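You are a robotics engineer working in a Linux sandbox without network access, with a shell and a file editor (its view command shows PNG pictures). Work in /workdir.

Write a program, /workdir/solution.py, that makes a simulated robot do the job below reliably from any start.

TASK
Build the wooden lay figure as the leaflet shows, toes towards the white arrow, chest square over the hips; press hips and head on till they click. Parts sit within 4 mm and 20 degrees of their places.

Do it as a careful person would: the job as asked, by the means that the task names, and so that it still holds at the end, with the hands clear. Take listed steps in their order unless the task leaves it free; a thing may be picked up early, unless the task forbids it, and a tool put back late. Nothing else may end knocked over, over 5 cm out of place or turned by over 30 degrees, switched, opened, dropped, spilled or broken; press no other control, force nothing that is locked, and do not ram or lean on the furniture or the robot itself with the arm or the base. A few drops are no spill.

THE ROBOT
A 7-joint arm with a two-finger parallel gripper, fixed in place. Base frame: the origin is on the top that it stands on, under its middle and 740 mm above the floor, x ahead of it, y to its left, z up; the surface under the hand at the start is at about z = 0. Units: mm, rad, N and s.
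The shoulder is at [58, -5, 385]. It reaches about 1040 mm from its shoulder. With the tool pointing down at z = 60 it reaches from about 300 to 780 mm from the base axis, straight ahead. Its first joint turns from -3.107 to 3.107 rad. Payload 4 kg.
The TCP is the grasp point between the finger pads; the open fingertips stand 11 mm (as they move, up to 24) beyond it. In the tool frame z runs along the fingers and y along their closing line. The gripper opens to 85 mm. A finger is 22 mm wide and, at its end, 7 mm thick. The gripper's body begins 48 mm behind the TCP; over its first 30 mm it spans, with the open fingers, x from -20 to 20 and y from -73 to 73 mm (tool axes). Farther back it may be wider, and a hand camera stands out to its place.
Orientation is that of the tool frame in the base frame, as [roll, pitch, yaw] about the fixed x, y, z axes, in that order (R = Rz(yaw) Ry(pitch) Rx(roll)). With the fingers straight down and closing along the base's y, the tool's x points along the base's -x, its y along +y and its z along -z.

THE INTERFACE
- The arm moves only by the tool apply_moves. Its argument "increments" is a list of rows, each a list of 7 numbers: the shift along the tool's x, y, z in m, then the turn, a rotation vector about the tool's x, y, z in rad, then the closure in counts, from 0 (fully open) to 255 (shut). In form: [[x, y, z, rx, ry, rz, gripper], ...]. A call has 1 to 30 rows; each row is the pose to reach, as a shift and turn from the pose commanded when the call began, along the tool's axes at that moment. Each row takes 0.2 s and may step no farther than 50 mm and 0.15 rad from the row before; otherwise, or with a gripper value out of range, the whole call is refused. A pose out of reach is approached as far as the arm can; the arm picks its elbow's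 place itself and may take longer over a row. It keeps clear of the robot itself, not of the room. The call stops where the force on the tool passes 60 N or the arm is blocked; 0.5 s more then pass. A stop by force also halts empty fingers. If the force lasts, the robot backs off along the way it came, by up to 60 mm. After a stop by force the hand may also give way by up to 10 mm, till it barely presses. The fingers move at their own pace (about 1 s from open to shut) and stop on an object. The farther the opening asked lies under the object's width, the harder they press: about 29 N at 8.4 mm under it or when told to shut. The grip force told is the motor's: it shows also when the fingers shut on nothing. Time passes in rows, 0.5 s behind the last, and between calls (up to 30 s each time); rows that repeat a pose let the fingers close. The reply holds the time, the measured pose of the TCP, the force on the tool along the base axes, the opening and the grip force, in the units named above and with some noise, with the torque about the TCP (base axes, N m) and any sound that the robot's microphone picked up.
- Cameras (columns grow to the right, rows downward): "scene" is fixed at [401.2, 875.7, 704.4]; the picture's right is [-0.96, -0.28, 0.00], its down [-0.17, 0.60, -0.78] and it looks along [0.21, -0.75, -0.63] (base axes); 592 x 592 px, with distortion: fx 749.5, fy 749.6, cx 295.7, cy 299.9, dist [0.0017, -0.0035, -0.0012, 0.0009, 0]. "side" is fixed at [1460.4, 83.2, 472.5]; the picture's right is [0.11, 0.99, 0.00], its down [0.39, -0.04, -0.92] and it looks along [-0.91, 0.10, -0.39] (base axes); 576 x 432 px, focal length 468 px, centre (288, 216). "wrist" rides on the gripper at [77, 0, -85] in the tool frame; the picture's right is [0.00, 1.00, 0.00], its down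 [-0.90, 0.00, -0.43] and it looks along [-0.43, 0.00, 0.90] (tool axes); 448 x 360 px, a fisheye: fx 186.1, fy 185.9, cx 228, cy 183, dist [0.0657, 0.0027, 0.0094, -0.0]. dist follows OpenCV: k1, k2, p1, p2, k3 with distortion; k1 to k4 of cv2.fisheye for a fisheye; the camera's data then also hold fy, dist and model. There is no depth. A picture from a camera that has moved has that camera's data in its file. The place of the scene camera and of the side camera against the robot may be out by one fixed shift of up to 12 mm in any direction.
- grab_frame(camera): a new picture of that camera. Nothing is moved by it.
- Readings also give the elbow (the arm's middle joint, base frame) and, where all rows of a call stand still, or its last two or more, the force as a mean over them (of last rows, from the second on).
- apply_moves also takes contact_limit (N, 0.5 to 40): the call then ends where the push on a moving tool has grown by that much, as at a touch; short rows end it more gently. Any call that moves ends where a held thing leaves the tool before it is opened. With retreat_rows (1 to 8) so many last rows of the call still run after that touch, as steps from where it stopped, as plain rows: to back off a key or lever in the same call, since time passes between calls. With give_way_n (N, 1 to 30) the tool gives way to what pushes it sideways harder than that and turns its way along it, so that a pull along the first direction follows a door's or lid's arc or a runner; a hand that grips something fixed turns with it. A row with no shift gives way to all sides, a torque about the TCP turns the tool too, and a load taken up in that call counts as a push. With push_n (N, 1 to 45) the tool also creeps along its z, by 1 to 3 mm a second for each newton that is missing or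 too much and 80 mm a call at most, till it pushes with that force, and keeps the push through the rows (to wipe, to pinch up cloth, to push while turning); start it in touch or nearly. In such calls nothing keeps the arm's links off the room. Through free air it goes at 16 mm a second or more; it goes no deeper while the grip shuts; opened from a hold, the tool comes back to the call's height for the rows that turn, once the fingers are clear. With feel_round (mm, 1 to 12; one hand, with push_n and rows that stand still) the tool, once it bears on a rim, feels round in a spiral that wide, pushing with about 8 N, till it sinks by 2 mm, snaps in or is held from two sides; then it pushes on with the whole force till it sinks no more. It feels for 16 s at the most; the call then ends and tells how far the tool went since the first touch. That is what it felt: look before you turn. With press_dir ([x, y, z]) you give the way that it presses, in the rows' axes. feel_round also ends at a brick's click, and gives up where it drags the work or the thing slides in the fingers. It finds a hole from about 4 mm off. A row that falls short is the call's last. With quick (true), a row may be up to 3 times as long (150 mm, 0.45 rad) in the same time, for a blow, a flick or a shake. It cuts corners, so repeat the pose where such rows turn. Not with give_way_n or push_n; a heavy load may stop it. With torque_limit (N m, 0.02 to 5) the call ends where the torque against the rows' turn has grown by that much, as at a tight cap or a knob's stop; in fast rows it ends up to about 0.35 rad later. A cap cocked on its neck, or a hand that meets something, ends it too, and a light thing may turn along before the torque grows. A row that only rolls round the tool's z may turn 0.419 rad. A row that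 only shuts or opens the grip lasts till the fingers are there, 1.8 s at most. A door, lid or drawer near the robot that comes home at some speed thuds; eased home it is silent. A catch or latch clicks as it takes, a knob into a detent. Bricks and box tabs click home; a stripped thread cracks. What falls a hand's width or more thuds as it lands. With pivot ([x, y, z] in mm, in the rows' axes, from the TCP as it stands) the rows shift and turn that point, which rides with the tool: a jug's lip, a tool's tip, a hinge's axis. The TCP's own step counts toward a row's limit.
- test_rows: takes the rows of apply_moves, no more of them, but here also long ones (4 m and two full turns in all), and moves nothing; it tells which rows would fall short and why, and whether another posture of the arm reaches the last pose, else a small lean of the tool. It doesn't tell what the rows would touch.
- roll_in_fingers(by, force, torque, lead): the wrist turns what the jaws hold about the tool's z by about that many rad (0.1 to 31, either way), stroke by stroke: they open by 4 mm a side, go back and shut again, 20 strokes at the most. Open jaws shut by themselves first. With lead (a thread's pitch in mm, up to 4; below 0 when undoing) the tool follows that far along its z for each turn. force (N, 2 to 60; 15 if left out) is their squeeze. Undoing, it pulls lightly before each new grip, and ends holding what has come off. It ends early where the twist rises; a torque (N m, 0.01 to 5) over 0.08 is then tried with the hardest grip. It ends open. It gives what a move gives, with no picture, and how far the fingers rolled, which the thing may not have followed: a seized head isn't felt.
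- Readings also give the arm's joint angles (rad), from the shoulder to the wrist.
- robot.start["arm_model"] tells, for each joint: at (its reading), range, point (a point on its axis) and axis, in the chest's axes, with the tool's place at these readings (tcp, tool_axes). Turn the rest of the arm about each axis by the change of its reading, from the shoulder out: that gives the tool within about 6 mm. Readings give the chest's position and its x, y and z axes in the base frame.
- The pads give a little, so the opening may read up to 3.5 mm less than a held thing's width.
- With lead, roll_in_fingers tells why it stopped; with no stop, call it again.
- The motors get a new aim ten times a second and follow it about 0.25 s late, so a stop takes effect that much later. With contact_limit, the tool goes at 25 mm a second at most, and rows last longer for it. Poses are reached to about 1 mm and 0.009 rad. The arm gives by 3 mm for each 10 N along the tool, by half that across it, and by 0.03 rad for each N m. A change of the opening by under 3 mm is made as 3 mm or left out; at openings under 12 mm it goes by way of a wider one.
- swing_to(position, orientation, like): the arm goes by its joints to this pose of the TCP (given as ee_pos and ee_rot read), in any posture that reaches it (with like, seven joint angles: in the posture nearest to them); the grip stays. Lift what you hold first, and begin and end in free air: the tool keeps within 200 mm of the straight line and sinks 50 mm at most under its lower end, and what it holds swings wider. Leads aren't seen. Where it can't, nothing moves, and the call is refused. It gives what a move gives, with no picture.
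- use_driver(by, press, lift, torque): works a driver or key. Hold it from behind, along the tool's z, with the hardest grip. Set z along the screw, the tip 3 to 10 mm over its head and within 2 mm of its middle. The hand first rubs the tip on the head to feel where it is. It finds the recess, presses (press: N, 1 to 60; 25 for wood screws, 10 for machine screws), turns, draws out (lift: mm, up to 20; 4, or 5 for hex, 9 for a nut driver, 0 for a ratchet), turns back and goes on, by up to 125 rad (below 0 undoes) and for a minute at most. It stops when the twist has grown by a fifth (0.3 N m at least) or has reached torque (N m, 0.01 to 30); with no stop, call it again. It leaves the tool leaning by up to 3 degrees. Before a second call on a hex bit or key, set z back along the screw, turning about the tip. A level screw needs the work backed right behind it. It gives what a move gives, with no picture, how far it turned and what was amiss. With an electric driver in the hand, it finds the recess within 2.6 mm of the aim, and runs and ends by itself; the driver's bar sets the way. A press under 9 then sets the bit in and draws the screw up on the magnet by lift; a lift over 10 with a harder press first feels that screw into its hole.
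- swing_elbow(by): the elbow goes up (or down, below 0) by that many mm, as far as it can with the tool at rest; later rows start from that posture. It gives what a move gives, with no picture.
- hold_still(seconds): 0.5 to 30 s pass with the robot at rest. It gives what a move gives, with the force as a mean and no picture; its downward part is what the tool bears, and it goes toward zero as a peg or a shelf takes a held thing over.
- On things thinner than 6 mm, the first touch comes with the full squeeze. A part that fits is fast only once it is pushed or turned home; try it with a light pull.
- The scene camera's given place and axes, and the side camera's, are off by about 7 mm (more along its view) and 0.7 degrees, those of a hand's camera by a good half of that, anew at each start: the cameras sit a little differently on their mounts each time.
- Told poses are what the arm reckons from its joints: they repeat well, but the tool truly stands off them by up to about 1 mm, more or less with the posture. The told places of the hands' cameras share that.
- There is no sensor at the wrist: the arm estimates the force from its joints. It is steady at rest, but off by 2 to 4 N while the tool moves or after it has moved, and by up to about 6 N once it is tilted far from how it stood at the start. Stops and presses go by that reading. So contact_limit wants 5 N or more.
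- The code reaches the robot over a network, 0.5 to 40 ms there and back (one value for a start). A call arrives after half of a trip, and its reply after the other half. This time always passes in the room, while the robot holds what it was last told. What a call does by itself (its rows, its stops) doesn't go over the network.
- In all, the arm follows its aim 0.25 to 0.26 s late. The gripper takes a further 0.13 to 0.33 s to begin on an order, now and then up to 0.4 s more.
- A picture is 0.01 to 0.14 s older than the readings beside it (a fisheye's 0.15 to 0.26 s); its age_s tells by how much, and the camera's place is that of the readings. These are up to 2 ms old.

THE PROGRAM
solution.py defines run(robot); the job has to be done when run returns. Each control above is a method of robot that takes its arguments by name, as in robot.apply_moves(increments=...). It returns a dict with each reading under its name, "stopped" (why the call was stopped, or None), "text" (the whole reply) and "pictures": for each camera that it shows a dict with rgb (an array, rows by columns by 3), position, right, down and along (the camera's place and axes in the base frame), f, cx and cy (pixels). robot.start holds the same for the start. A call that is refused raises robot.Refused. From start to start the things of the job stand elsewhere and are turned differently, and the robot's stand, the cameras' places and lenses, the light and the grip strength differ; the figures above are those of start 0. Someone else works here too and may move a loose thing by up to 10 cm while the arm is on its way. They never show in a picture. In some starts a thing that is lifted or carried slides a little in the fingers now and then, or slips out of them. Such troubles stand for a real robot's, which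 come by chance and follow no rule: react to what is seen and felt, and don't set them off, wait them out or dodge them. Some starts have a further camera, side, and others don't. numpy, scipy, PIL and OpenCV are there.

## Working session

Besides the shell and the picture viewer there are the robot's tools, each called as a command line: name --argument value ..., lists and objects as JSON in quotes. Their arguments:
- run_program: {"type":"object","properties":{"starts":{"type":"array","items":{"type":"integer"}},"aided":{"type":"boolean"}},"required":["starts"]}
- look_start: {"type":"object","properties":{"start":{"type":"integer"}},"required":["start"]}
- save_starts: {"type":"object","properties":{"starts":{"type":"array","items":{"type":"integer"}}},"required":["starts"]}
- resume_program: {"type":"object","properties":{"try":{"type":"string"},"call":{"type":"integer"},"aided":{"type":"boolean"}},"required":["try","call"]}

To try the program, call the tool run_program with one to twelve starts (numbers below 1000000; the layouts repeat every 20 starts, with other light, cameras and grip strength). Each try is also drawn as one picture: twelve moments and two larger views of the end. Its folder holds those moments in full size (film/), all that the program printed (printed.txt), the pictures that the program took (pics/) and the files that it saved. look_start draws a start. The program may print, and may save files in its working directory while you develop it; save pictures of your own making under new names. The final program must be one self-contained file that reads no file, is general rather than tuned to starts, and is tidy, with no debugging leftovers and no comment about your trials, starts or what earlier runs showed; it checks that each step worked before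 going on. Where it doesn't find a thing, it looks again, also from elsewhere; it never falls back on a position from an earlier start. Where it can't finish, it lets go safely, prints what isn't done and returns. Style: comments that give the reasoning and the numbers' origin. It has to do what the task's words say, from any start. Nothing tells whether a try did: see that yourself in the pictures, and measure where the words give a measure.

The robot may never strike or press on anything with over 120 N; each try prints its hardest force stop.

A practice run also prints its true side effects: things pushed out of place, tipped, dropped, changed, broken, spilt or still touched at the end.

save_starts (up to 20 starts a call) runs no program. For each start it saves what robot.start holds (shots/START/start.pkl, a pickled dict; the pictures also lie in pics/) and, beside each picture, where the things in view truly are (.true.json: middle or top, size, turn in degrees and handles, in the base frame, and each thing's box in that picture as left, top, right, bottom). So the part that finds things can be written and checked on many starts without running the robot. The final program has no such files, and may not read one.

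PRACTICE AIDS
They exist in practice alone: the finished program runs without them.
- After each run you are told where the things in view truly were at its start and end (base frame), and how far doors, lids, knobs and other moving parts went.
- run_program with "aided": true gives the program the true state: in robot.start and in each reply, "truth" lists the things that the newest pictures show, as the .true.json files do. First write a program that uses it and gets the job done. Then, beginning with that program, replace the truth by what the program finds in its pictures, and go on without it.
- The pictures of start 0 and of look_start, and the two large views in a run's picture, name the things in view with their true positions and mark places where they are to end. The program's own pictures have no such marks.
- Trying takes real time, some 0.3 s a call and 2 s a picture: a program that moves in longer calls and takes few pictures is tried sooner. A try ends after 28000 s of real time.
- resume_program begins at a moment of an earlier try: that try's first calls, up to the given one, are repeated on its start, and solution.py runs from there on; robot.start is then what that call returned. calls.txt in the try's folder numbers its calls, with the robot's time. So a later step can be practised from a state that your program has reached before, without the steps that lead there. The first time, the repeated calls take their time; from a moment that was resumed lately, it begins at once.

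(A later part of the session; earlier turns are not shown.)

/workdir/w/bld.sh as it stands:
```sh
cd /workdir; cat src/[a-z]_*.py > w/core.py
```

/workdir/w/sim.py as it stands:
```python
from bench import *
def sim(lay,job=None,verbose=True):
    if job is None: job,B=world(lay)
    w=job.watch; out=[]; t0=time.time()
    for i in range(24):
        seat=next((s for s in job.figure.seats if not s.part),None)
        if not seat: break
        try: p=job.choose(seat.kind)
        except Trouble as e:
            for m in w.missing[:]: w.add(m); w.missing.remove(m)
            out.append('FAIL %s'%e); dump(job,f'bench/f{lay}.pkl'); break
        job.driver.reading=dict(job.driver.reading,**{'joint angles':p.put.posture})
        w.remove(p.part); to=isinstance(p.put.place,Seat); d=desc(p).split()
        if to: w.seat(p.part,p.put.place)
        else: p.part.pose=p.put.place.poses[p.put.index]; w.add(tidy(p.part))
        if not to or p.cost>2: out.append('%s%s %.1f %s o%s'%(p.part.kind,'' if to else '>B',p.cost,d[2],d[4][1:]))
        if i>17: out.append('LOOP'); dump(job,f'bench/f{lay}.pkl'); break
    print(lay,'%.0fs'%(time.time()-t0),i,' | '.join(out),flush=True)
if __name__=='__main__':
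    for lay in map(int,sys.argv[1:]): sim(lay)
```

```bash
cd /workdir; sed -n 1,420p /tmp/f.py
```

```text
"""Builds the wooden lay figure on its stand, in the order of the leaflet.

1. The wrist camera looks the table over. Measured shapes of the board, the stand and the ten parts
   are fitted to the edges in its pictures, which also shows how the camera sits on its mount.
2. For each part a grasp is searched that has room both on the table and at the part's seat. Where
   there is none, the part is first set down in the open and taken anew.
3. Over the seat, the held part and the figure are measured together. The rod or hole is then felt
   for with a light touch, and hips and head are pressed on till a click is heard.
4. Each part is looked at once it sits, and the whole figure at the end. What has been moved or has
   slipped is searched for again; what sits turned or too high is taken again and set right.

Units are mm, rad and N, in the robot's base frame unless another is named.
"""

import copy
import functools
import itertools
import re
from dataclasses import dataclass

import cv2
import numpy as np
from numpy.linalg import inv
from scipy import ndimage
from scipy.spatial import ConvexHull, cKDTree
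from scipy.spatial.transform import Rotation

X, Y, Z = np.eye(3)


# --------------------------------------------------------------------------
# Geometry; a pose is a 4 x 4 matrix
# --------------------------------------------------------------------------

def unit(v):
    v = np.asarray(v, float)
    return v / np.maximum(np.linalg.norm(v, axis=-1, keepdims=True), 1e-12)


def frame(rotation=None, position=(0, 0, 0)):
    T = np.eye(4)
    if rotation is not None:
        T[:3, :3] = rotation
    T[:3, 3] = position
    return T


def shift(v):
    return frame(None, v)


def turn(vector, about=(0, 0, 0)):
    """The turn by a rotation vector about a point."""
    R = cv2.Rodrigues(np.asarray(vector, float))[0]
    return frame(R, np.asarray(about, float) - R @ about)


def axes(y, z, position=(0, 0, 0)):
    """The frame with this z axis whose y axis comes nearest to y."""
    z = unit(z)
    x = unit(np.cross(y, z))
    return frame(np.column_stack([x, np.cross(z, x), z]), position)


def apply(T, points):
    return np.asarray(points, float) @ T[:3, :3].T + T[:3, 3]


def rotvec(T):
    return Rotation.from_matrix(T[..., :3, :3]).as_rotvec()


def roll_pitch_yaw(T):
    """A pose's orientation as the robot takes it. The roll is found last, so a pitch of 90 degrees does no harm."""
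    yaw, pitch = np.arctan2(T[1, 0], T[0, 0]), np.arctan2(-T[2, 0], np.hypot(T[0, 0], T[1, 0]))
    rest = turn(-pitch * Y) @ turn(-yaw * Z) @ T
    return [float(np.arctan2(rest[2, 1], rest[1, 1])), float(pitch), float(yaw)]


def angle(a, b):
    return np.arccos(np.clip(np.sum(unit(a) * unit(b), axis=-1), -1, 1))


def heading(yaw):
    return np.array([np.cos(yaw), np.sin(yaw), 0.0])


def between(A, B, share):
    """The pose that lies this share of the straight way from A to B."""
    D = inv(A) @ B
    return A @ shift(share * D[:3, 3]) @ turn(share * rotvec(D))


def grid(*ranges):
    """All combinations of the ranges' values, one to a row."""
    return np.stack(np.meshgrid(*ranges, indexing="ij"), -1).reshape(-1, len(ranges)).astype(float)


def span(low, high, step):
    """Even steps of at most this size, both ends included."""
    return np.linspace(low, high, max(2, int(np.ceil((high - low) / step)) + 1))


def box_points(low, high, step):
    """Points on the faces of an upright box."""
    points = grid(*[span(a, b, step) for a, b in zip(low, high)])
    return points[(np.isclose(points, low) | np.isclose(points, high)).any(1)]


def thin(points, step):
    """One of the points from each cube of this size."""
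    return points[np.unique(np.round(points / step) @ [1, 4096, 4096 ** 2], return_index=True)[1]]


class Trouble(Exception):
    """A step did not work out; the message says which."""


# --------------------------------------------------------------------------
# The arm: its joints, and the room that it and the hand take up
# --------------------------------------------------------------------------

class Kinematics:
    """Forward and inverse kinematics from robot.start["arm_model"], for many postures at once."""

    def __init__(self, start):
        model = start["arm_model"]
        chest = frame(np.array(start["chest axes"], float).T, start["chest position"])
        self.at = np.array(model["at"], float)
        self.low, self.high = np.array(model["range"], float).T
        self.points = apply(chest, model["point"])
        self.axes = unit(np.array(model["axis"], float) @ chest[:3, :3].T)
        self.cross = np.array([np.cross(np.eye(3), a) for a in self.axes])
        tool = Rotation.from_matrix(np.array(model["tool_axes"], float).T).as_matrix()
        self.tool = chest @ frame(tool, model["tcp"])
        self.upper = np.linalg.norm(self.points[3] - self.points[1])
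        self.fore = np.linalg.norm(self.points[5] - self.points[3])
        self.wrist = np.linalg.norm(self.tool[:3, 3] - self.points[5])
        self.refused = []  # postures to which the robot would not swing

    def forward(self, q):
        """Tool poses, joint points and joint axes."""
        d = np.atleast_2d(q) - self.at
        R, t = np.tile(np.eye(3), (len(d), 1, 1)), np.zeros((len(d), 3))
        points, along = np.zeros((2, len(d), 7, 3))
        for i, K in enumerate(self.cross):
            points[:, i], along[:, i] = R @ self.points[i] + t, R @ self.axes[i]
            R = R @ (np.eye(3) + np.sin(d[:, i, None, None]) * K + (1 - np.cos(d[:, i, None, None])) * (K @ K))
            t = points[:, i] - R @ self.points[i]
        T = np.tile(np.eye(4), (len(d), 1, 1))
        T[:, :3, :3], T[:, :3, 3] = R @ self.tool[:3, :3], R @ self.tool[:3, 3] + t
        return T, points, along

    def solve(self, goals, q, steps=12, margin=0.08):
        """Damped least squares from the postures q; gives the postures, and which of them arrived."""
        q = np.array(np.atleast_2d(q), float)
        goals = np.broadcast_to(goals, (len(q), 4, 4))
        lever = 200.0  # mm that count as much as one rad
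        for step in range(steps + 1):
            T, points, along = self.forward(q)
            miss = np.hstack([goals[:, :3, 3] - T[:, :3, 3],
                              lever * rotvec(goals[:, :3, :3] @ T[:, :3, :3].transpose(0, 2, 1))])
            arrived = np.linalg.norm(miss, axis=1) < 1.0
            if step == steps or arrived.all():
                return q, arrived
            J = np.concatenate([np.cross(along, T[:, None, :3, 3] - points), lever * along], 2)
            move = (J @ np.linalg.solve(J.transpose(0, 2, 1) @ J + 100 * np.eye(6), miss[..., None]))[..., 0]
            move /= np.maximum(1, np.abs(move).max(1, keepdims=True) / 0.4)
            q = np.clip(q + move, self.low + margin, self.high - margin)

    def postures(self, goal):
        """Elbow-up postures for a tool pose: five leans of the elbow, the wrist folded either way."""
        reach = goal[:3, 3] - self.wrist * goal[:3, 2] - self.points[1]
        fold = (reach @ reach - self.upper ** 2 - self.fore ** 2) / (2 * self.upper * self.fore)
        if abs(fold) > 0.995:
            return np.zeros((0, 7))
        bend, bearing = np.arccos(fold), np.arctan2(reach[1], reach[0])
        lift = angle(reach, Z) - np.arctan2(self.fore * np.sin(bend), self.upper + self.fore * fold)
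        seeds = np.array([[bearing + 0.6 * lean * np.sin(bend), max(lift, 0.1), lean, bend, 0, 0, 0]
                          for lean in (0, -0.5, 0.5, -1.1, 1.1)])
        # The last three joints are z-y-z angles of the tool against the stretched-out wrist.
        rest = self.forward(seeds)[0][:, :3, :3].transpose(0, 2, 1) @ goal[:3, :3]
        b = np.arccos(np.clip(rest[:, 2, 2], -1, 1))
        a, c = np.arctan2(rest[:, 1, 2], rest[:, 0, 2]), np.arctan2(rest[:, 2, 1], -rest[:, 2, 0])
        seeds = np.vstack([seeds, seeds])
        seeds[:, 4:] = np.vstack([np.column_stack([-a, -b, -c]), np.column_stack([np.pi - a, b, np.pi - c])])
        seeds = (seeds + np.pi) % (2 * np.pi) - np.pi
        q, arrived = self.solve(goal, np.clip(seeds, self.low + 0.1, self.high - 0.1))
        return q[arrived]

    def strain(self, q):
        """How awkward postures are: near a joint's end or a refused one, the elbow leaning, the wrist folded back."""
        room = np.minimum(q - self.low, self.high - q)
        ends = (np.maximum(0, 1 - room / [0.5, 0.3, 0.5, 0.55, 0.6, 0.3, 0.6]) ** 2).sum(-1)
        refused = sum(np.exp(-np.sum((q - other)[..., :6] ** 2, -1) / 0.5) for other in self.refused)
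        return 2 * ends + 3 * refused + 0.25 * np.abs(q[..., 2]) + 0.4 * np.abs(q[..., 4]) * (q[..., 5] < 0)


# The hand's sizes are those of the robot's description, and else were read off pictures of it.

def finger_tip(width):
    """How far the fingertips stand beyond the TCP: they swing on 57 mm links, from 11 (open) to 24 mm."""
    return np.sqrt(57.15 ** 2 - (width / 2 - 4.9) ** 2) - 32.8


def finger_boxes(width, links):
    """Both fingers at this opening, with these boxes for the palm and links of one side."""
    h, tip = width / 2, finger_tip(width)
    half = [([-11, h, tip - 20], [11, h + 7.5, tip]),
            ([-11, h, tip - 38], [11, h + 13, tip - 20]),
            ([-14, h, tip - 52], [14, h + 26, tip - 38]), *links]
    return np.array(half + [([a[0], -b[1], a[2]], [b[0], -a[1], b[2]]) for a, b in half], float)


@functools.lru_cache(maxsize=None)
def hand_boxes(width):
    """The room that the hand takes at this opening, as boxes (low and high corner) in the tool frame."""
    outer = width / 2 + 31
    links = [([-20, 0, -105], [20, max(outer, 60), -48]), ([-20, width / 4, -48], [20, outer, finger_tip(width) - 48])]
    body = [([-41, -41, -175], [41, 41, -74]),  # the gripper's housing and the wrist
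            ([-60, -20, -112], [-35, 20, -64]),  # a box opposite the camera
            ([35, -17, -120], [100, 17, -80]),  # the camera on its bracket
            ([35, -47, -185], [80, 47, -135])]  # the arm's own camera housing
    return np.concatenate([finger_boxes(width, links), body])


@functools.lru_cache(maxsize=None)
def sight_boxes(width):
    """What of the hand stands in its camera's way; it is slimmer than the room that is kept for it."""
    outer = width / 2 + 31
    return finger_boxes(width, [([-16, 0, -105], [16, max(outer, 60), -54]),
                                ([-20, 0.42 * width - 1, -54], [20, outer, finger_tip(width) - 48])])


def box_gap(points, boxes):
    """Distance of each point from the nearest box, negative inside."""
    out = np.abs(points[..., None, :] - boxes.mean(1)) - (boxes[:, 1] - boxes[:, 0]) / 2
    return (np.linalg.norm(np.maximum(out, 0), axis=-1) + np.minimum(out.max(-1), 0)).min(-1)


# --------------------------------------------------------------------------
# Shapes of the things
# --------------------------------------------------------------------------

WOODS = ("light", "dark")


class Loft:
    """A solid through cross-sections along its own z axis.

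    Each section is (z, half-width in x[, half-width in y[, middle in y]]); power 2 makes it
    an ellipse, a high power a rectangle.
    """

    def __init__(self, colour, sections, power=2.0, place=np.eye(4), sides=32):
        self.colour, self.power, self.place = colour, power, place
        self.sections = np.array([(list(s) + [s[1], 0][len(s) - 2:]) for s in sections], float)
        ends = self.sections[[0, -1]] * [1, 0.001, 0.001, 1]
        z, rx, ry, middle = np.vstack([ends[0], self.sections, ends[1]]).T[..., None]
        t = np.arange(sides) * 2 * np.pi / sides
        size = (np.abs(np.cos(t)) ** power + np.abs(np.sin(t)) ** power) ** (1 / power)
        mesh = np.stack([rx * np.cos(t) / size, ry * np.sin(t) / size + middle, z + 0 * t], -1)
        self.mesh = mesh = apply(place, mesh)
        self.middle = (mesh.min((0, 1)) + mesh.max((0, 1))) / 2
        self.radius = np.linalg.norm(mesh - self.middle, axis=2).max()
        onward = np.roll(mesh, -1, 1)
        self.normals = unit(np.cross(onward[1:] - mesh[:-1], mesh[1:] - onward[:-1]))
        self.middles = (mesh[1:] + onward[:-1]) / 2
        # Every edge of the mesh, with the two faces that meet in it.
        index = np.arange(mesh.shape[0] * sides).reshape(-1, sides)
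        self.edges = np.vstack([
            np.stack([index[1:-1], np.roll(index[1:-1], -1, 1), index[:-2], index[1:-1]], -1).reshape(-1, 4),
            np.stack([index[:-1], index[1:], np.roll(index[:-1], 1, 1), index[:-1]], -1).reshape(-1, 4)])

    def inside(self, points):
        x, y, z = np.moveaxis(apply(inv(self.place), points), -1, 0)
        heights = self.sections[:, 0]
        rx, ry, middle = (np.interp(z, heights, column) for column in self.sections.T[1:])
        hit = (z > heights[0]) & (z < heights[-1]) & (np.abs(x) < rx) & (np.abs(y - middle) < ry)
        hit[hit] = np.abs(x / rx)[hit] ** self.power + np.abs((y - middle) / ry)[hit] ** self.power < 1
        return hit

    def hides(self, eye, points, colours):
        """Whether the solid stands before the points; or behind those of its own wood, where no edge shows."""
        rays = unit(points - eye)
        nearest = rays @ (self.middle - eye)
        close = np.linalg.norm(eye + nearest[:, None] * rays - self.middle, axis=1) < self.radius
        hit = np.zeros(len(points), bool)
        if close.any():
            same = np.logical_and(self.colour in WOODS, np.asarray(colours) == self.colour)
            farthest = np.where(same, np.inf, np.linalg.norm(points - eye, axis=1) - 1.5)[close, None]
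            depth = nearest[close, None] + span(-self.radius, self.radius, max(2.5, self.radius / 30))
            within = self.inside(eye + depth[..., None] * rays[close, None])
            hit[close] = (within & (depth > 0) & (depth < farthest)).any(1)
        return hit

    def outline(self, eye, step):
        """Points of the outline as seen from eye, about step rad apart, with their outward normals."""
        normals, corners = self.normals.reshape(-1, 3), self.mesh.reshape(-1, 3)
        facing = np.sum(normals * (eye - self.middles.reshape(-1, 3)), 1) > 0
        a, b, left, right = self.edges[facing[self.edges[:, 2]] != facing[self.edges[:, 3]]].T
        length = np.concatenate([[0], np.cumsum(angle(corners[a] - eye, corners[b] - eye))])
        along = np.interp(np.arange(step / 2, length[-1], step), length, np.arange(len(length)))
        i = along.astype(int)
        edge = corners[b[i]] - corners[a[i]]
        points = corners[a[i]] + (along - i)[:, None] * edge
        out = unit(np.cross(edge, points - eye))
        return points, out * np.sign(np.sum(out * (normals[left[i]] + normals[right[i]]), 1))[:, None]

    def surface(self, step):
        """Points all over the solid, about step mm apart."""
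        mesh = self.mesh
        for axis in (0, 1):
            mesh = np.moveaxis(np.concatenate([mesh, mesh[:, :1]], 1) if axis else mesh, axis, 0)
            mesh = np.concatenate([np.linspace(a, b, int(np.linalg.norm(b - a, axis=-1).max() / step * 2) + 2)
                                   for a, b in zip(mesh, mesh[1:])])
        return thin(mesh.reshape(-1, 3), step)


class Shape:
    """A rigid thing made of lofts; holes are (mouth, outward direction), marks are flat painted lofts."""

    def __init__(self, lofts, holes=(), marks=(), step=2.0):
        self.lofts, self.holes, self.marks = lofts, holes, marks
        self.points = np.vstack([loft.surface(step) for loft in lofts])
        self.tree, self.sparse = cKDTree(self.points), thin(self.points, 3.0)
        corners = np.vstack([loft.mesh.reshape(-1, 3) for loft in lofts])
        # Boxes round slices of about 20 mm stand in for the shape where it is carried.
        slices = [piece for points in (loft.surface(step) for loft in lofts)
                  for piece in np.array_split(points[np.argsort(points[:, 2])], int(np.ptp(points[:, 2]) / 20) + 1)]
        self.boxes = np.array([[piece.min(0), piece.max(0)] for piece in slices])
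        self.hull = corners[ConvexHull(corners).vertices]
        self.middle = (corners.min(0) + corners.max(0)) / 2
        self.half = corners.max(0) - self.middle
        self.radius = np.linalg.norm(corners - self.middle, axis=1).max()

    def inside(self, points):
        return np.any([loft.inside(points) for loft in self.lofts], 0)

    def hides(self, eye, points, colours):
        return np.any([loft.hides(eye, points, colours) for loft in self.lofts], 0)

    def outline(self, eye, step):
        """The edges that show from eye, about step rad apart: points, outward normals, and each point's colour."""
        found = []
        for loft in [*self.lofts, *self.marks]:
            points, normals = loft.outline(eye, step)
            free = ~self.hides(eye, points + 0.8 * normals, loft.colour)
            found.append((points[free], normals[free], np.full(free.sum(), loft.colour)))
        return [np.concatenate(column) for column in zip(*found)]


def block(colour, low, high):
    half, middle = np.subtract(high, low) / 2, np.add(high, low) / 2
    return Loft(colour, [(-half[2], *half[:2]), (half[2], *half[:2])], 200, shift(middle), sides=8)


def rod(low, high, x=0.0, y=0.0):
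    return Loft("steel", [(low, 1.2), (low + 1, 1.8), (high - 1, 1.8), (high, 1.2)], place=shift([x, y, 0]), sides=12)


# All sizes were measured on calibrated close-ups. A part's frame is the one that it has in the
# standing figure: z up along its bore or pin, the toes towards -y, the origin where it seats.
BORE = 2.4                          # radius of the holes
LEG_X, SHOULDER_X = 12.4, 21.0      # from the figure's middle to a leg rod and to a shoulder hole
LIMB_X = 17.6                       # from an arm's pin out to its limb
BOARD_TOP, DISC_TOP, ROD_TOP = 9.0, 25.0, 150.0
DISC_RADIUS = 50.0                  # of the disc's flat top
BOARD_HALF = np.array([320.0, 135.0])
FORWARD, OUTWARD = axes(Z, -Y), axes(Z, X)
ARROW = Loft("white", [(35.3, 12.8, 0.15), (48.5, 0.1, 0.15)], 200, shift(DISC_TOP * Z) @ FORWARD, 8)
SHAPES = {
    "shin": Shape([Loft("light", [(0, 7.2), (6, 7.4), (17.3, 6.2), (33.7, 8.3), (41, 9.1), (62, 7.2)]),
                   Loft("light", [(7, 7.5, 5.9, 5.9), (29.5, 7.2, 2.4, 2.4)], 10, FORWARD)],
                  [(62 * Z, Z), (0 * Z, -Z)]),
    "thigh": Shape([Loft("dark", [(0, 5.8), (5, 7.7)]),
                    Loft("light", [(5, 7.7), (9.4, 8), (22, 9.1), (39.5, 11), (49.8, 10.4), (56, 7.9)])],
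                   [(56 * Z, Z)]),
    "hips": Shape([Loft("light", [(0, 22.7, 13.7), (4.5, 26, 15.7), (14.6, 25.9, 15.6), (27.7, 19.2, 11.1)], 2.6),
                   rod(27, 102)], [(x * X, -Z) for x in (-LEG_X, LEG_X)]),
    "ball": Shape([Loft("dark", [(0, 9), (2.1, 10.9), (4.7, 12.5), (8, 13.3), (11.3, 12.5), (13.9, 10.9), (16, 9)])],
                  [(16 * Z, Z), (0 * Z, -Z)]),
    "chest": Shape([Loft("light", [(0, 18.3, 11.4), (13.3, 23.1, 13.9), (32.6, 28.2, 17), (44.9, 29, 17.5),
                                   (50, 28.5, 17.2)], 2.6)],
                   [(x * X + 50 * Z, Z) for x in (-SHOULDER_X, 0, SHOULDER_X)] + [(0 * Z, -Z)]),
    "arm": Shape([Loft("light", [(-94.1, 2.2), (-88.3, 5.4), (-79.4, 5.5), (-73.3, 4.3), (-52.9, 6.1), (-46.2, 5.4),
                                 (-13, 7.3), (0, 6.1)], place=shift(LIMB_X * X)),
                  Loft("dark", [(-5.3, 5.8, 4.5, 5.5), (-4.1, 6.8, 5.5, 5.5), (16, 6.8, 5.5, 5.5),
                                (21.5, 5.3, 3.4, 3.2)], 8, OUTWARD),
                  rod(-22, 0.5)]),
    "head": Shape([Loft("light", [(0, 7.3), (10.5, 7.3), (15.1, 10.8), (23, 13.3), (27.7, 14.1), (34.3, 13.3),
                                  (40.9, 9.1), (43, 3.5)])], [(0 * Z, -Z)]),
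    # The stand, the board and the leaflet have their origins on the table.
    "stand": Shape([Loft("black", [(BOARD_TOP, 55), (21.2, 55), (DISC_TOP, DISC_RADIUS)], sides=96),
                    rod(DISC_TOP - 1, ROD_TOP, -LEG_X), rod(DISC_TOP - 1, ROD_TOP, LEG_X)],
                   marks=[ARROW], step=2.5),
    "board": Shape([block("grey", [*-BOARD_HALF, BOARD_TOP - 1], [*BOARD_HALF, BOARD_TOP])], step=50),
    # On the board: a T-shaped holder and the pins on which the parts may be kept.
    "holder": Shape([block("light", [240, 41, BOARD_TOP], [260, 59, 87]),
                     block("light", [220, 40, 87], [280, 60, 109])], step=4),
    "pins": Shape([rod(BOARD_TOP, BOARD_TOP + height, x, y) for x, y, height in
                   [(-250, 60, 22), (-140, -60, 22), (150, 70, 22), (140, -60, 22),
                    (-140 - LEG_X, 60, 8), (-140 + LEG_X, 60, 8), (250, -70, 8)]]),
    # A wedge; its origin is the middle of its front edge.
    "leaflet": Shape([Loft("white", [(0, 210, 96, 96), (265, 210, 2, 141)], 200, sides=8)], step=12),
}
PARTS = {"shin": 2, "thigh": 2, "hips": 1, "ball": 1, "chest": 1, "arm": 2, "head": 1}
ROUND = ("thigh", "ball", "head")  # turned on a lathe: alike all round
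# Hips and chest have no front or back, and the ball has no top.
TWINS = {"hips": [np.eye(4), turn(np.pi * Z)], "chest": [np.eye(4), turn(np.pi * Z)],
         "ball": [np.eye(4), turn(np.pi * X, 8 * Z)]}
# The directions in a part that can point down when it is at rest.
RESTS = {"shin": [(0, 0, -1), (1, 0, -0.03), (-1, 0, -0.03)], "thigh": [(0, 0, -1), (0, -1, -0.09), (0, 0, 1)],
         "hips": [(0, 1, 0.15), (0, 0, -1)], "ball": [(0, 0, -1), (0, -1, 0)],
         "chest": [(0, 0, -1), (0, 1, -0.17), (0, 0, 1)], "arm": [(0, 1, -0.02), (0, -1, -0.02)],
         "head": [(0, -1, -0.25), (0, 0, -1)]}


def mouth(kind):
    """The point of a part that goes in first: the tip of an arm's pin, or the lower end of a bore."""
```

```bash
cd /workdir; export OMP_NUM_THREADS=1 OPENBLAS_NUM_THREADS=1; sh w/bld.sh; cd w; (python sim.py 0 1 2 3 4 5 6 7 8 9 > /tmp/simA.txt 2>&1 &) ; timeout 560 python sim.py 10 11 12 13 14 15 16 17 18 19 > /tmp/simB.txt 2>&1; sleep 10; cat /tmp/simA.txt /tmp/simB.txt
```

```text
0 37s 13 shin>B 0.5 L15,14 o30-18 | hips>B 3.0 L30,36 o64-52 | hips 2.3 L46,52 o64-52 | arm>B 4.3 L2,1 o40-28 | arm 3.3 L58,29 o40-28 | arm 5.1 L51,37 o33-28
1 32s 14 hips>B 1.7 L3,6 o64-52 | arm>B 5.1 L1,1 o40-28 | arm 3.4 L58,30 o40-28 | arm>B 7.0 L37,37 o45-33 | arm 3.4 L58,30 o40-28 | head>B 2.0 L25,29 o41-29
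2 56s 16 shin>B 0.6 L6,7 o30-18 | hips>B 2.0 L3,1 o64-52 | arm>B 4.8 L8,8 o40-28 | arm 3.3 L58,30 o40-28 | arm>B 6.5 L37,38 o20-12 | arm 3.3 L58,30 o40-28 | head>B 2.9 L47,47 o56-44
3 41s 15 hips>B 3.4 L22,11 o40-28 | arm>B 5.9 L8,8 o40-28 | arm 3.4 L58,29 o40-28 | head>B 1.6 L31,30 o56-44 | arm>B 5.9 L8,8 o40-28 | arm 3.6 L58,29 o40-28
4 47s 13 shin>B 3.2 L24,24 o30-18 | arm>B 6.1 L36,1 o41-33 | arm 3.5 L58,30 o40-28 | arm 7.0 L21,75 o33-28
5 20s 12 hips>B 3.9 L2,6 o64-52 | hips 2.5 L46,52 o64-52 | arm 3.2 L57,30 o40-28 | arm 3.6 L58,30 o40-28
6 24s 11 hips 3.0 L58,45 o64-52 | arm 4.7 L13,75 o40-28 | arm>B 6.7 L13,15 o45-33 | arm 3.9 L58,30 o36-28
7 48s 14 hips>B 3.3 L18,6 o64-52 | arm>B 5.5 L1,1 o24-12 | arm 3.4 L58,29 o40-28 | arm>B 6.9 L23,23 o17-12 | arm 3.4 L58,29 o40-28
8 43s 13 hips>B 4.3 L21,8 o40-28 | hips 2.1 L61,37 o64-52 | arm>B 5.1 L8,8 o40-28 | arm 3.5 L58,29 o40-28 | arm>B 6.5 L8,8 o24-12 | arm 4.3 L58,30 o40-28
10 49s 14 shin>B 2.2 L4,1 o30-18 | arm>B 4.9 L1,1 o24-12 | arm 3.3 L43,45 o40-28 | arm>B 3.5 L30,30 o50-33skew7 | arm 4.1 L13,75 o40-28 | head>B 4.0 L26,26 o40-28
11 28s 12 shin>B 3.0 L2,1 o30-18 | shin 2.4 L58,29 o30-18 | arm 3.5 L22,67 o40-28 | arm>B 5.6 L1,1 o40-28 | arm 4.4 L58,29 o40-28 | head 2.9 L21,60 o40-28
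12 34s 14 shin>B 3.1 L24,24 o30-18 | hips>B 2.6 L23,16 o64-52 | arm>B 5.5 L31,1 o45-33 | arm 3.3 L58,30 o40-28 | arm>B 5.7 L0,1 o45-33 | arm 3.3 L58,30 o40-28
13 32s 14 hips>B 0.4 L13,6 o64-52 | hips>B 2.4 L1,1 o64-52 | hips 2.1 L46,52 o64-52 | ball 2.1 L29,29 o35-27 | arm 3.3 L6,90 o26-14 | arm>B 5.7 L3,1 o40-28 | arm 3.7 L58,30 o40-28
14 24s 11 arm 3.7 L58,30 o40-28 | arm>B 5.0 L3,1 o40-28 | arm 3.6 L58,29 o40-28 | head 3.0 L23,59 o40-28
15 33s 11 arm 5.1 L26,60 o40-28 | arm 5.5 L51,37 o33-28 | head 2.4 L29,52 o40-28
16 56s 12 arm 3.3 L55,29 o40-28 | arm>B 8.5 L40,37 o45-33 | arm 4.1 L51,37 o40-28 | head 4.5 L15,82 o40-28
17 31s 13 shin 2.1 L5,82 o30-18 | hips>B 2.3 L6,1 o64-52 | hips 2.1 L61,37 o64-52 | arm>B 4.9 L2,1 o40-28 | arm 3.4 L58,30 o40-28 | arm>B 7.4 L26,30 o45-33 | arm 4.4 L58,29 o40-28 | head 2.1 L21,59 o40-28
18 28s 13 hips>B 2.3 L17,21 o64-52 | arm 3.6 L59,30 o40-28 | arm>B 4.4 L1,1 o40-28 | arm 3.3 L58,30 o40-28
19 32s 12 hips 2.8 L32,60 o64-52 | arm>B 4.2 L1,1 o40-28 | arm 3.3 L58,30 o40-28 | arm 5.0 L51,37 o36-28
```

```bash
cd /workdir; sed -n 1900,2260p /tmp/f.py
```

```text
    def body(self, kind):
        return next(body for body in self.bodies if body.kind == kind)

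    def vacant(self, kind):
        """The empty seats for a kind of part whose rod or hole is there."""
        kinds = [body.kind for body in self.bodies]
        return [seat for seat in self.seats if seat.kind == kind and not seat.part and seat.carrier in kinds]

    def arrange(self):
        """Put each seated part where its seat has it; the arms go with the chest."""
        for seat in self.filled:
            seat.part.pose = seat.sitting(seat.high, seat.turned)

    def follow(self, views, others):
        """Fit the figure as a whole to the pictures, since the stand is loose; tells whether it was found."""
        group = Group(self.bodies)
        before, best = group.pose, (0.5, None)
        for reaches, doubt in (((4, 3, 2, 2), (1.5, 0.01)), ((12, 8, 5, 3, 2, 2), (8, 0.1))):
            group.pose = before
            match = fit([group], views, others, reaches, doubt, upright)[0]
            if group.seen < 60:  # too little of it shows to tell
                best = (1.0, before)
            elif match > best[0]:
                best = (match + 0.05, group.pose)
            if best[0] > 0.85:
                break
        if best[1] is None:
            group.pose = before
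            return False
        # The parts' play on their rods can pass for a turn of 1.5 degrees; only the arrow tells it better.
        like = best[1] if angle(best[1][:3, 1], before[:3, 1]) > 0.026 else before
        alone = Body("stand", axes(like[:3, 1], Z, best[1][:3, 3]))
        fit([alone], views, [other for other in others if other is not self.stand], (3, 2, 2), (1.0, 0.02), upright)
        group.pose = axes(alone.pose[:3, 1], Z, best[1][:3, 3])
        return True

    def may_hang(self, seat):
        """Whether a part could sit too high. It can't once it, or a part over it on the rods, has clicked."""
        return seat.kind == "arm" or not any(other.clicked for other in self.seats[self.seats.index(seat):])

    def examine(self, seat, views, others, highest=0.0):
        """Fit the part in a seat, where it may have turned or hung up as high as highest; gives the best fit."""
        def tried(high, turned):
            part = Body(seat.kind, seat.sitting(high, turned))
            part.match = fit([part], views, others, (4, 3, 2, 2), (0.6, 0.1), threaded(part.pose))[0]
            # What shows counts for or against a pose; hanging up is rare, so it needs the clearer case.
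            part.high, part.worth = high, (part.match - 0.5 - 0.06 * (high > 0)) * np.sqrt(min(part.seen, 100))
            return part

        others = [other for other in others if other is not seat.part]
        ways = [tried(high, seat.turned) for high in {0.0, seat.high * self.may_hang(seat)}]
        if self.may_hang(seat) and (highest > 2.5 or max(way.match for way in ways) < 0.8):
            ways += [tried(high, seat.turned) for high in np.arange(3, max(highest, min(seat.depth, 24)) + 1, 3)]
        best = max(ways, key=lambda way: way.worth)
        if best.match < 0.8 and seat.twist < np.pi:
            ways += [tried(high, turned) for high in {0.0, best.high} for turned in np.linspace(-1.2, 1.2, 9)]
        best = max(ways, key=lambda way: way.worth)
        if best.match > 0.6 and best.seen > 30:
            seat.record(best.pose, best.high)
            self.arrange()
        return best


def threaded(pose):
    """A hold for fit: the part keeps this pose's lean and height, which pictures from above tell badly."""
    def hold(body):
        lean = np.column_stack([np.eye(6)[3:5], np.cross(body.pose[:3, 2], pose[:3, 2])[:2]]) / 0.01
        return np.vstack([lean, np.append(np.eye(6)[2], pose[2, 3] - body.pose[2, 3]) / 0.3])
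    return hold


# --------------------------------------------------------------------------
# Knowing where things are
# --------------------------------------------------------------------------

# Shifts of the tool (its own axes) from which a second and a third picture may be taken.
GLANCES = grid([-30, 0, 30], [-55, -30, 0, 30, 55], [0, -30, -60])


class Watch:
    """Keeps track of the stand and the parts: those in the figure, the loose ones and the missing ones."""

    def __init__(self, driver):
        self.driver, self.room, self.survey = driver, driver.room, Survey(driver)
        self.figure, self.loose, self.missing = None, [], []
        self.hints = []  # where missing parts were last seen, or seem to be
        # What has to be looked at before the work can go on.
        self.to_search = self.to_review = self.stand_lost = False

    @property
    def bodies(self):
        return self.loose + self.figure.bodies + [self.survey.holder, self.survey.leaflet]

    def begin(self):
        """The first look; parts may lie up to a hand's breadth off the board."""
        views = self.survey.first_look()
        self.figure = Figure(self.survey.stand)
        self.missing = [Body(kind, self.room.board.pose) for kind, count in PARTS.items() for _ in range(count)]
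        self.find(views, (-450, -225), (450, 225))
        self.to_search = bool(self.missing)

    def sharpness(self, tool, points):
        """How well a picture with the tool at this pose would tell where the points are: a 3 x 3 weight."""
        view, load = self.driver.view.moved(tool), self.driver.load
        seen = view.shows(points, 12)
        if load:
            seen[seen] = ~Body(load.kind, tool @ load.pose).hides(view.eye, points[seen])
        rays = points[seen] - view.eye
        rays /= np.sum(rays ** 2, 1, keepdims=True)
        return np.sum(rays ** 2) * np.eye(3) - rays.T @ rays

    def stereo(self, bodies):
        """Three pictures of the bodies: from the two places near by that add most, and last from where the tool is."""
        driver, views = self.driver, []
        home, points = driver.aim @ driver.drift, self.room.points()
        margin = min(5, 0.7 * driver.clearance(home, points))
        subject = np.vstack([thin(body.cloud(), body.shape.radius / 3) for body in bodies])
        tools = [shift(Z * rise) @ home @ shift(offset) for offset in GLANCES for rise in (0, 30)]
        options = [(tool, self.sharpness(tool, subject)) for tool in tools]
        known = self.sharpness(home, subject) + 1e-6 * np.eye(3)
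        while options and len(views) < 2:
            tool, weight = options.pop(int(np.argmin([np.trace(inv(known + weight)) for _, weight in options])))
            if driver.can_glide([(driver.tool, tool), (home, tool)], points, margin):
                driver.glide(tool)
                views.append(driver.look())
                known = known + weight
        driver.glide(home)
        return views + [driver.look()]

    def add(self, part):
        self.loose.append(part)
        self.room.note(part)

    def remove(self, part):
        """Take a part off the table or out of the figure."""
        self.room.clouds.pop(part, None)
        self.loose = [other for other in self.loose if other is not part]
        for seat in self.figure.filled:
            if seat.part is part:
                seat.part, seat.clicked = None, False

    def lose(self, part):
        self.remove(part)
        self.missing.append(part)
        self.hints, self.to_search = self.hints + [part.middle], True

    def roll_call(self, views):
        """Check the loose parts that the pictures show from near by; those that have gone are missing."""
        for part in self.loose[:]:
            near = [view for view in views if np.linalg.norm(view.eye - part.middle) < 330]
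            probe = Body(part.kind, part.pose)
            match = fit([probe], near, [body for body in self.bodies if body is not part], (3, 2, 2), (1.5, 0.05))[0]
            if probe.seen > 20 and match < 0.4:
                self.lose(part)

    def follow_figure(self, views):
        self.stand_lost = not self.figure.follow(views, self.bodies)
        self.room.note(*self.figure.bodies)
        if self.stand_lost:
            raise Trouble("the stand is not where it was")

    def examine(self, seat, views, highest=0.0):
        best = self.figure.examine(seat, views, self.bodies, highest)
        self.room.note(*self.figure.bodies)
        return best

    def find(self, views, low, high):
        """Look for the missing parts in a box (low and high x and y in the board's frame)."""
        wanted = [part.kind for part in self.missing]
        found, guesses = find_parts(views, self.room.board, low, high, wanted, self.bodies)
        for part in found:
            self.missing.remove(next(other for other in self.missing if other.kind == part.kind))
            self.add(part)
        self.hints = [guess.middle for guess in guesses]

    def search(self):
        """Look for the missing parts: round where each was last seen, then over the board, then over the whole table.

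        Each wide look is followed by close ones at the places that were nearly convincing.
        """
        if any(np.linalg.norm(spot[:2] - self.figure.stand.pose[:2, 3]) < DISC_RADIUS for spot in self.hints):
            self.review()
        for length, back, front in (None, None, None), (350, 105, -125), (525, 200, -200):
            if self.missing and length:
                views = self.survey.overview(length, back, front)
                self.roll_call(views)
                self.find(views, (-length - 100, front - 100), (length + 100, back + 150))
            for spot in self.hints:
                if self.missing:
                    views, local = self.survey.around(spot * [1, 1, 0]), apply(inv(self.room.board.pose), spot)[:2]
                    self.roll_call(views)
                    self.find(views, local - 150, local + 150)
        self.to_search, self.hints = False, []

    def find_stand(self):
        views = self.survey.around(self.figure.stand.pose[:3, 3])
        if not self.figure.follow(views, self.bodies):
            Group(self.figure.bodies).pose = find_stand(views, self.room.board).pose
        self.follow_figure(views)

    def review(self):
        """Look at the figure from all sides, and check every part in it."""
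        figure = self.figure
        top = max(body.cloud()[:, 2].max() for body in figure.bodies)
        views = self.survey.circle(figure.stand.pose, top)
        for _ in range(2):  # the parts' turns and the figure's place are found by turns
            self.follow_figure(views)
            fits = [(seat, self.examine(seat, views)) for seat in figure.filled]
        for seat, best in fits:
            # A part that has clicked, or that bears another, is there whatever the pictures say.
            sure = seat.clicked or seat.kind not in ("arm", figure.filled[-1].kind)
            if best.match < 0.45 and best.seen > 60 and not sure:
                self.lose(seat.part)
        # A part that is missed may be in its seat after all.
        for part in self.missing[:]:
            for seat in figure.vacant(part.kind):
                best = self.examine(seat, views)
                if part in self.missing and best.match > 0.75 and best.seen > 60:
                    self.missing.remove(part)
                    self.seat(part, seat)
        self.to_review = False

    def seat(self, part, seat):
        seat.part = part
        self.figure.arrange()
        self.room.note(*self.figure.bodies)


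# --------------------------------------------------------------------------
# The job
# --------------------------------------------------------------------------

SKEWS = (0.0, 0.13, -0.13, 0.26, -0.26, 0.52, -0.52)  # by which the fingers may swivel a part: up to 30 degrees
THOROUGH = 3000  # grasps to try on a part in the figure, where its neighbours rule out most of the easy ones


class Hunch:
    """Where the way in may be: chances over the misses along x and y (mm) and, for two holes, in twist.

    Along x, the way the camera looks, errors are half as large again as along y, where the fingers
    centre the part. A twist counts by how far it shifts a leg's hole.
    """

    def __init__(self, two_holes):
        self.misses = grid(span(-5, 5, 0.4), span(-4, 4, 0.4), span(-1.2, 1.2, 0.4) if two_holes else [0])
        self.chance = (1 + np.sum((self.misses / [1.8, 1.2, 0.6]) ** 2, 1)) ** -2.0
        self.catch = 0.8 if two_holes else 1.0  # mm that the chamfers make up for
        self.neighbours = cKDTree(self.misses).query_ball_point(self.misses, 0.7 * self.catch)

    def likeliest(self):
        return self.misses[np.argmax([self.chance[near].sum() for near in self.neighbours])]

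    def rule_out(self, miss):
        self.chance *= 1 - 0.9 * np.exp(-(np.linalg.norm(self.misses - miss, axis=1) / self.catch) ** 4)


class Job:
    """Does, step by step, whatever the state of things says is next."""

    def __init__(self, robot):
        self.driver = Driver(robot)
        self.room, self.watch = self.driver.room, Watch(self.driver)
        # The held part: its pose in the tool frame and the fingers' opening when it was last sure.
        self.held = self.first_hold = self.grip_width = None
        self.fumbles = 0  # how often it could not be set down from this grasp
        self.unrest = 0.0  # grows by 0.1 with each setback, till a part is seated

    @property
    def figure(self):
        return self.watch.figure

    @property
    def in_hand(self):
        return self.driver.load.pose

    def work(self):
        """Go on till all is done, or till one part has had 15 setbacks; a clean build takes under 20 steps."""
        for _ in range(100):
            step = self.next_step()
            if not step or self.unrest > 1.5:
                return
            self.attempt(step)

    def attempt(self, step):
        """Do a step. Whatever goes wrong in it, the state of things says what is next, and the hand ends empty."""
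        try:
            step()
        except Exception as trouble:
            print(f"Setback: {trouble}.")
            self.unrest += 0.1

    def finish(self):
        """Set down what is still held, take the hand away, and tell how things stand."""
        self.fumbles = 3
        for step in (self.put_down, self.put_down, self.put_down_here):
            if self.held:
                self.attempt(step)
        if self.figure:
            self.attempt(self.withdraw)
            undone = [f"{seat.kind} {'not home' if seat.part else 'not put on'}"
                      for seat in self.figure.seats if not (seat.part and seat.sits_well())]
        else:
            undone = ["nothing is built, as the stand was not found"]
        print("Not done: " + "; ".join(undone) + "." if undone else "The figure is built.")

    def withdraw(self):
        """Bring the hand well above all that is on the table, on the robot's side of the figure."""
        stand = self.figure.stand.pose[:3, 3]
        eye = 0.7 * stand + 520 * Z
        if not self.driver.go_to_any([(angle(T[:3, 2], -Z), T) for _, T in camera_poses(eye, stand)]):
            self.driver.nudge(100 * Z, contact_limit=8)

    def next_step(self):
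        """The step to do next, or None where all is done that can be."""
        watch = self.watch
        if not self.figure:
            return watch.begin
        if watch.stand_lost:
            return watch.find_stand
        if self.held:
            return self.put_down
        if watch.to_search:
            return watch.search
        if watch.to_review:
            return watch.review
        for seat in self.figure.filled:
            if not seat.sits_well() and seat.mended < 3:
                return functools.partial(self.mend, seat)
        for seat in self.figure.seats:
            if not seat.part:
                return functools.partial(self.bring, seat.kind)
        return None

    # ---- Choosing ----

    def planner(self, part, places, without=()):
        return Planner(self.driver, part, places, self.unrest, without)

    def cover(self, part):
        """The loose parts that lie on top of this one."""
        own = part.cloud()
        below = cKDTree(own[:, :2])

        def covers(points):
            distance, nearest = below.query(points[:, :2], distance_upper_bound=2.0)
            over = np.isfinite(distance)
            return over.sum() > 5 and points[over, 2].mean() > own[nearest[over], 2].mean() + 3
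        return [other for other in self.watch.loose if other is not part and covers(other.cloud())]

    def plan_for(self, parts, seats, without=()):
        """The best way found to bring one of the parts to one of the seats, or its first leg; or None."""
        # A lying part suits fewer seats than a standing one, so it has the first choice.
        for standing in (False, True):
            planners = [self.planner(part, seats, without) for part in parts
                        if (part.pose[2, 2] > 0.7) == standing and not self.cover(part)]
            best = cheapest(planner.direct(planner.part.pose, patience=THOROUGH // 3) for planner in planners)
            # A second grasp costs about as much as one tight spot does.
            if not best or best.cost > 1.5:
                budget = best.cost - 1 if best else np.inf
                best = cheapest(planner.detour(budget=budget) for planner in planners) or best
            if best:
```

```bash
cd /workdir; sed -n 2260,2600p /tmp/f.py
```

```text
            if best:
                return best
        return None

    def choose(self, kind):
        """The next move towards filling a seat of this kind."""
        vacant = self.figure.vacant(kind)
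        parts = [part for part in self.watch.loose if part.kind == kind]
        plan = self.plan_for(parts, vacant)
        # An arm's upper face decides from which side the hand hangs it on a shoulder, and that side
        # may be shut. Then the arm that hangs on the other shoulder moves over.
        for seat in self.figure.filled:
            if not plan and seat.kind == kind == "arm" and self.plan_for(parts, [seat], [seat.part]):
                plan = self.planner(seat.part, vacant).direct(seat.part.pose, seat.hover, patience=THOROUGH)
        if plan:
            return plan
        # Failing that, the part is brought into the open; the less the fingers have to swivel it, the better.
        self.unrest += 0.2
        for skew in SKEWS:
            for part in parts:
                plan = self.bring_out(part, skew) or self.make_room(part, skew)
                if plan:
                    return plan
        # Perhaps it does not lie as was thought: it is searched for anew.
        for part in parts:
            self.watch.lose(part)
        self.watch.to_search = True
        raise Trouble(f"there is no way to take the {kind}" if parts else f"the {kind} is nowhere to be seen")

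    def bring_out(self, part, skew, without=()):
        """A plan that sets the part down at a roomy spot: properly if that can be, else tilted as it lies now."""
        if all(other in without for other in self.cover(part)):
            for rests, drop in ((safe_rests(part.kind), 0), ([grounded(part.kind, part.pose)], 4)):
                spots = parking(self.room, part, rests)
                if len(spots):
                    plan = self.planner(part, [Place(spots, drop=drop)], without).direct(part.pose, skew=skew)
                    if plan:
                        return plan
        return None

    def make_room(self, part, skew):
        """A plan that takes away the loose part which covers this one, or is most in the hand's way to it."""
        crowd = [other for other in self.watch.loose
                 if other is not part and np.linalg.norm(other.middle - part.middle) < 200]
        then = crowd and self.bring_out(part, skew, crowd)
        if not then:
            return None
        hand = part.pose @ then.pick.reach, swept(then.pick.opening)
        other = min(self.cover(part) or crowd, key=lambda other: self.room.gap(*hand, other.cloud(), 100))
        return next(filter(None, (self.bring_out(other, skew) for skew in SKEWS)), None)

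    # ---- Taking ----

    def go(self, posture):
        """Swing the arm to a posture by a clear way."""
        self.driver.get_clear()
        route = self.driver.route(posture)
        if route is None:
            raise Trouble("there is no clear way for the arm")
        self.driver.swing(route)

    def bring(self, kind):
        """Move one part: into its seat, or to where it can be taken for that."""
        plan = self.choose(kind)
        self.approach(plan)
        self.take(plan)
        self.deliver(plan.put)

    def approach(self, plan):
        """Come to BACK_OFF behind the grasp, and see from there just where the part is."""
        driver, watch, part, before = self.driver, self.watch, plan.part, plan.part.pose
        seat = next((seat for seat in self.figure.filled if seat.part is part), None)
        driver.get_clear()
        driver.grip(plan.pick.opening)
        if not seat:
            # Someone may have moved things, so the hand looks before it goes down among them.
            back = part.pose @ plan.pick.reach @ shift(-BACK_OFF * Z)
            above = driver.track(plan.pick.posture, [shift(Z * height) @ back for height in (40, 80)])
            route = above is not None and driver.route(above[-1])
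            if route:
                driver.swing(route)
                watch.roll_call([driver.look()])
        if watch.to_search:
            raise Trouble("something has been moved")
        self.go(plan.pick.posture)
        views = watch.stereo([part])
        if seat:
            watch.follow_figure(views)
            if seat.carrier == "chest":
                watch.examine(self.seat_of("chest"), views)
            watch.examine(seat, views)
        else:
            best_fit(part, views, [body for body in watch.bodies if body is not part])
            self.room.note(part)
            if part.match < 0.6:
                watch.lose(part)
            watch.roll_call(views)
        if (watch.to_search or pose_gap(part.kind, before, part.pose) > 8
                or not self.planner(part, [plan.put.place]).holds_good(plan)):
            tidy(part)
            raise Trouble(f"the {part.kind} does not lie as was thought")

    def seat_of(self, kind):
        return next(seat for seat in self.figure.seats if seat.kind == kind)

    def take(self, plan):
        """Grasp the part and lift it."""
        driver, part, pick = self.driver, plan.part, plan.pick
        tool = part.pose @ pick.reach
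        back = tool @ shift(-BACK_OFF * Z)
        driver.glide(back)
        driver.glide(tool, contact_limit=8)
        self.first_hold = inv(driver.tool) @ tool @ inv(pick.grasp)
        arrived = np.linalg.norm(driver.tool[:3, 3] - tool[:3, 3]) < 3
        if arrived:
            driver.grip(pick.width - SQUEEZE)
            driver.rest()
        if not arrived or abs(driver.width - pick.width) > 4:
            driver.grip(pick.opening)
            driver.glide(back)
            raise Trouble(f"the fingers did not get hold of the {part.kind}")
        self.held, self.grip_width, self.fumbles = part, driver.width, 0
        driver.load = Body(part.kind, self.first_hold)
        if plan.lift:
            self.watch.remove(part)
            driver.nudge(Z * plan.lift, step=10, contact_limit=15)
            self.check_hold(driver.look())

    def check_grip(self):
        """Empty fingers shut to the opening that was asked, and hardly press."""
        driver, part = self.driver, self.held
        part.pose = driver.tool @ self.in_hand
        if driver.width < self.grip_width - 5 and driver.reading["gripper_force"] < 5:
            self.held = driver.load = None
            self.watch.lose(part)
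            raise Trouble(f"the {part.kind} slipped out of the fingers")

    def check_hold(self, view):
        """See how the part sits in the fingers now.

        One picture tells distance and lean badly, so the pose at the grasp stays the starting
        point, till the picture plainly shows that the part has slid.
        """
        self.check_grip()
        seen, now = view.carried[0], self.in_hand
        seen.pose = view.tool @ self.first_hold
        match = fit([seen], [view], (), (4, 3, 2, 2), (1.0, 0.025))[0]
        if match > 0.6 and seen.seen > 20:
            now = inv(view.tool) @ seen.pose
        if match < 0.8:
            seen.pose = view.tool @ self.first_hold
            slid = fit([seen], [view], (), (10, 7, 5, 3, 2, 2), (3.0, 0.1))[0]
            if slid > max(0.7, match + 0.15) and seen.seen > 20:
                now, match = inv(view.tool) @ seen.pose, slid
                self.first_hold = now = nearest_alike(seen.kind, now, self.in_hand)
        now = nearest_alike(seen.kind, now, self.in_hand)
        self.driver.load.pose, seen.pose = now, view.tool @ now

    # ---- Setting down ----

    def put_down(self):
        """Find a place for the held part as it now sits in the fingers: its seat if that can be, else the board."""
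        part = self.held
        self.check_hold(self.driver.look())
        self.fumbles += 1
        due = next((seat.kind for seat in self.figure.seats if not seat.part), None)
        vacant = self.figure.vacant(due) if due == part.kind and self.fumbles < 3 else []
        put = vacant and self.planner(part, vacant).put(inv(self.in_hand), self.grip_width)
        # At worst it is set down just as it is held, and falls over.
        for rests in ([rest @ spin for rest in safe_rests(part.kind) for spin in spins(part.kind)],
                      [grounded(part.kind, part.pose)]):
            spots = [] if put else parking(self.room, part, rests)
            if len(spots):
                put = self.planner(part, [Place(spots, drop=12)]).put(inv(self.in_hand), self.grip_width)
        if not put:
            raise Trouble(f"there is no place for the {part.kind}")
        self.deliver(put)

    def put_down_here(self):
        """The last resort: lower the held part till it touches, and let go."""
        driver = self.driver
        lowest = apply(driver.tool @ self.in_hand, self.held.shape.hull)[:, 2].min()
        driver.nudge(-Z * lowest, step=15, contact_limit=6)
        self.let_go()

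    def deliver(self, put):
        self.go(put.posture)
        if isinstance(put.place, Seat):
            self.insert(put.place, put)
        else:
            self.park(put.place.poses[put.index], put.drop)

    def park(self, pose, drop):
        """Set the held part down on the board."""
        driver, part = self.driver, self.held
        view = driver.look()
        self.check_hold(view)
        self.watch.roll_call([view])
        driver.glide(shift(Z * drop) @ pose @ inv(self.in_hand), contact_limit=5)
        self.let_go()
        part.pose = pose
        self.watch.add(tidy(part))

    def insert(self, seat, put):
        """Bring the hovering part into its seat."""
        driver, watch, views = self.driver, self.watch, []

        def aim(new):
            views.extend(new)
            self.check_hold(views[-1])
            watch.follow_figure(views)
            if seat.carrier == "chest":
                watch.examine(self.seat_of("chest"), views)
            return seat.poses[put.index] @ inv(self.in_hand)

        tool = aim(watch.stereo(self.figure.bodies))
        # A last look from just over the way in sees the part and the figure with the same errors.
        if driver.glide(shift(Z * (seat.depth + 10)) @ tool, contact_limit=8):
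            driver.glide(shift(Z * seat.hover) @ tool)
            raise Trouble(f"the {seat.kind} met something on its way down")
        tool = aim([driver.look()])
        driver.clicked = False
        self.lower(seat, self.feel_in(seat, tool), put.drop)

    def feel_in(self, seat, tool):
        """Start the held part on its rod or in its hole; gives the tool's pose for the seat as it was felt.

        Where the part bears on the rim, it is lifted and tried at the next likeliest spot: sliding
        it there would drag the loose stand along.
        """
        driver, hunch, rims = self.driver, Hunch(seat.kind == "hips"), []
        across = axes(tool[:3, 1], Z)[:3, :2]
        # A catch begins 3.5 mm down the way in. Other parts have to go in by more than they could give in the fingers.
        needed = 3.5 if seat.clicks else 6.5

        def sunk():
            return tool[2, 3] + seat.depth - driver.tool[2, 3]

        def descend():
            driver.glide(shift(Z * (seat.depth - needed - 1.5)) @ tried, step=1.0, contact_limit=5)
            self.check_grip()

        for _ in range(24 if seat.kind == "hips" else 14):
            x, y, twist = hunch.likeliest()
            tried = shift(across @ [x, y]) @ turn(Z * twist / LEG_X, seat.pose[:3, 3]) @ tool
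            driver.glide(shift(Z * (seat.depth + 3)) @ tried, step=15)
            descend()
            # The arm misses its aim by up to 1 mm, so what counts is where the part really came down.
            hunch.rule_out([*([x, y] + (driver.tool - tried)[:3, 3] @ across), twist])
            rim = min(np.median(rims), 0.2) if len(rims) > 1 else 0.2
            rims.append(sunk())
            if rim + 0.8 < sunk() < needed:
                # Well below the rim it is in the chamfer, or at the catch, and a firmer push may do it.
                driver.push_down(10 if seat.clicks else 7, 4.5 - min(sunk(), 2.5))
                if seat.clicks and 2.5 < sunk() < needed:
                    driver.push_down(16)
                elif not seat.clicks and sunk() > rims[-1] + 1.5:
                    descend()
                    if sunk() < needed:
                        break  # it gave way in the fingers
            if driver.clicked or sunk() > needed:
                return shift((driver.tool - tried)[:3, 3] * [1, 1, 0]) @ tried
            driver.nudge(Z * (sunk() + 3.5))
        self.back_out(seat, tool)
        raise Trouble(f"the {seat.kind} did not find its way in")

    def back_out(self, seat, tool):
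        """Lift the held part off its seat. It is to be parked next, since a new grasp gives a new look at it."""
        self.watch.remove(self.held)
        self.driver.nudge(Z * (tool[2, 3] + seat.hover - self.driver.tool[2, 3]), step=10, contact_limit=15)
        self.fumbles += 2

    def lower(self, seat, tool, drop):
        """Bring the part down to its seat, press it home if it is one that clicks, let go and look at it."""
        driver, watch, part = self.driver, self.watch, self.held
        if seat.clicks:
            if not driver.clicked:
                driver.push_down(24)  # the pads begin to slide at about 28 N
            # Without a click it may as well be beside its rod, and would fall if it were let go.
            if not driver.clicked:
                self.back_out(seat, tool)
                raise Trouble(f"the {seat.kind} did not click")
            seat.clicked = True
        elif driver.tool[2, 3] > tool[2, 3] + drop + 2:
            driver.glide(shift(Z * (drop + 0.5)) @ tool, step=5, contact_limit=10)
        high = 0 if seat.clicked else driver.tool[2, 3] - tool[2, 3]
        self.let_go()
        seat.aside, seat.high, seat.turned = np.zeros(2), 0.0, 0.0
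        watch.seat(part, seat)
        watch.to_review = True
        views = watch.stereo([part])
        watch.follow_figure(views)
        best = watch.examine(seat, views, high)
        # Where these pictures leave a doubt, and whenever the figure is complete, it is looked at from all sides.
        watch.to_review = best.match < 0.7 or best.seen < 30 or all(seat.part for seat in self.figure.seats)
        self.unrest = 0.0

    def let_go(self):
        """Open the fingers a little, and back off along them."""
        driver = self.driver
        driver.grip(self.grip_width + LET_GO)
        self.held = driver.load = None
        driver.glide(driver.aim @ driver.drift @ shift(-BACK_OFF * Z), step=10)

    def mend(self, seat):
        """Take a seated part again, turn it right and push it down."""
        driver, part = self.driver, seat.part
        seat.mended += 1
        plan = self.planner(part, [Place([seat.sitting(0, 0)])]).direct(part.pose, 0, patience=THOROUGH)
        if not plan:
            raise Trouble(f"there is no way to take the {seat.kind} again")
        self.approach(plan)
        if not seat.sits_well():
            self.take(plan)
            tool = seat.sitting(0, 0) @ inv(self.in_hand)
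            driver.glide(shift(Z * (driver.tool[2, 3] - tool[2, 3])) @ tool)
            driver.clicked = False
            self.lower(seat, tool, 0)


def cheapest(plans):
    return min((plan for plan in plans if plan), key=lambda plan: plan.cost, default=None)


def run(robot):
    job = Job(robot)
    job.work()
    job.finish()
```

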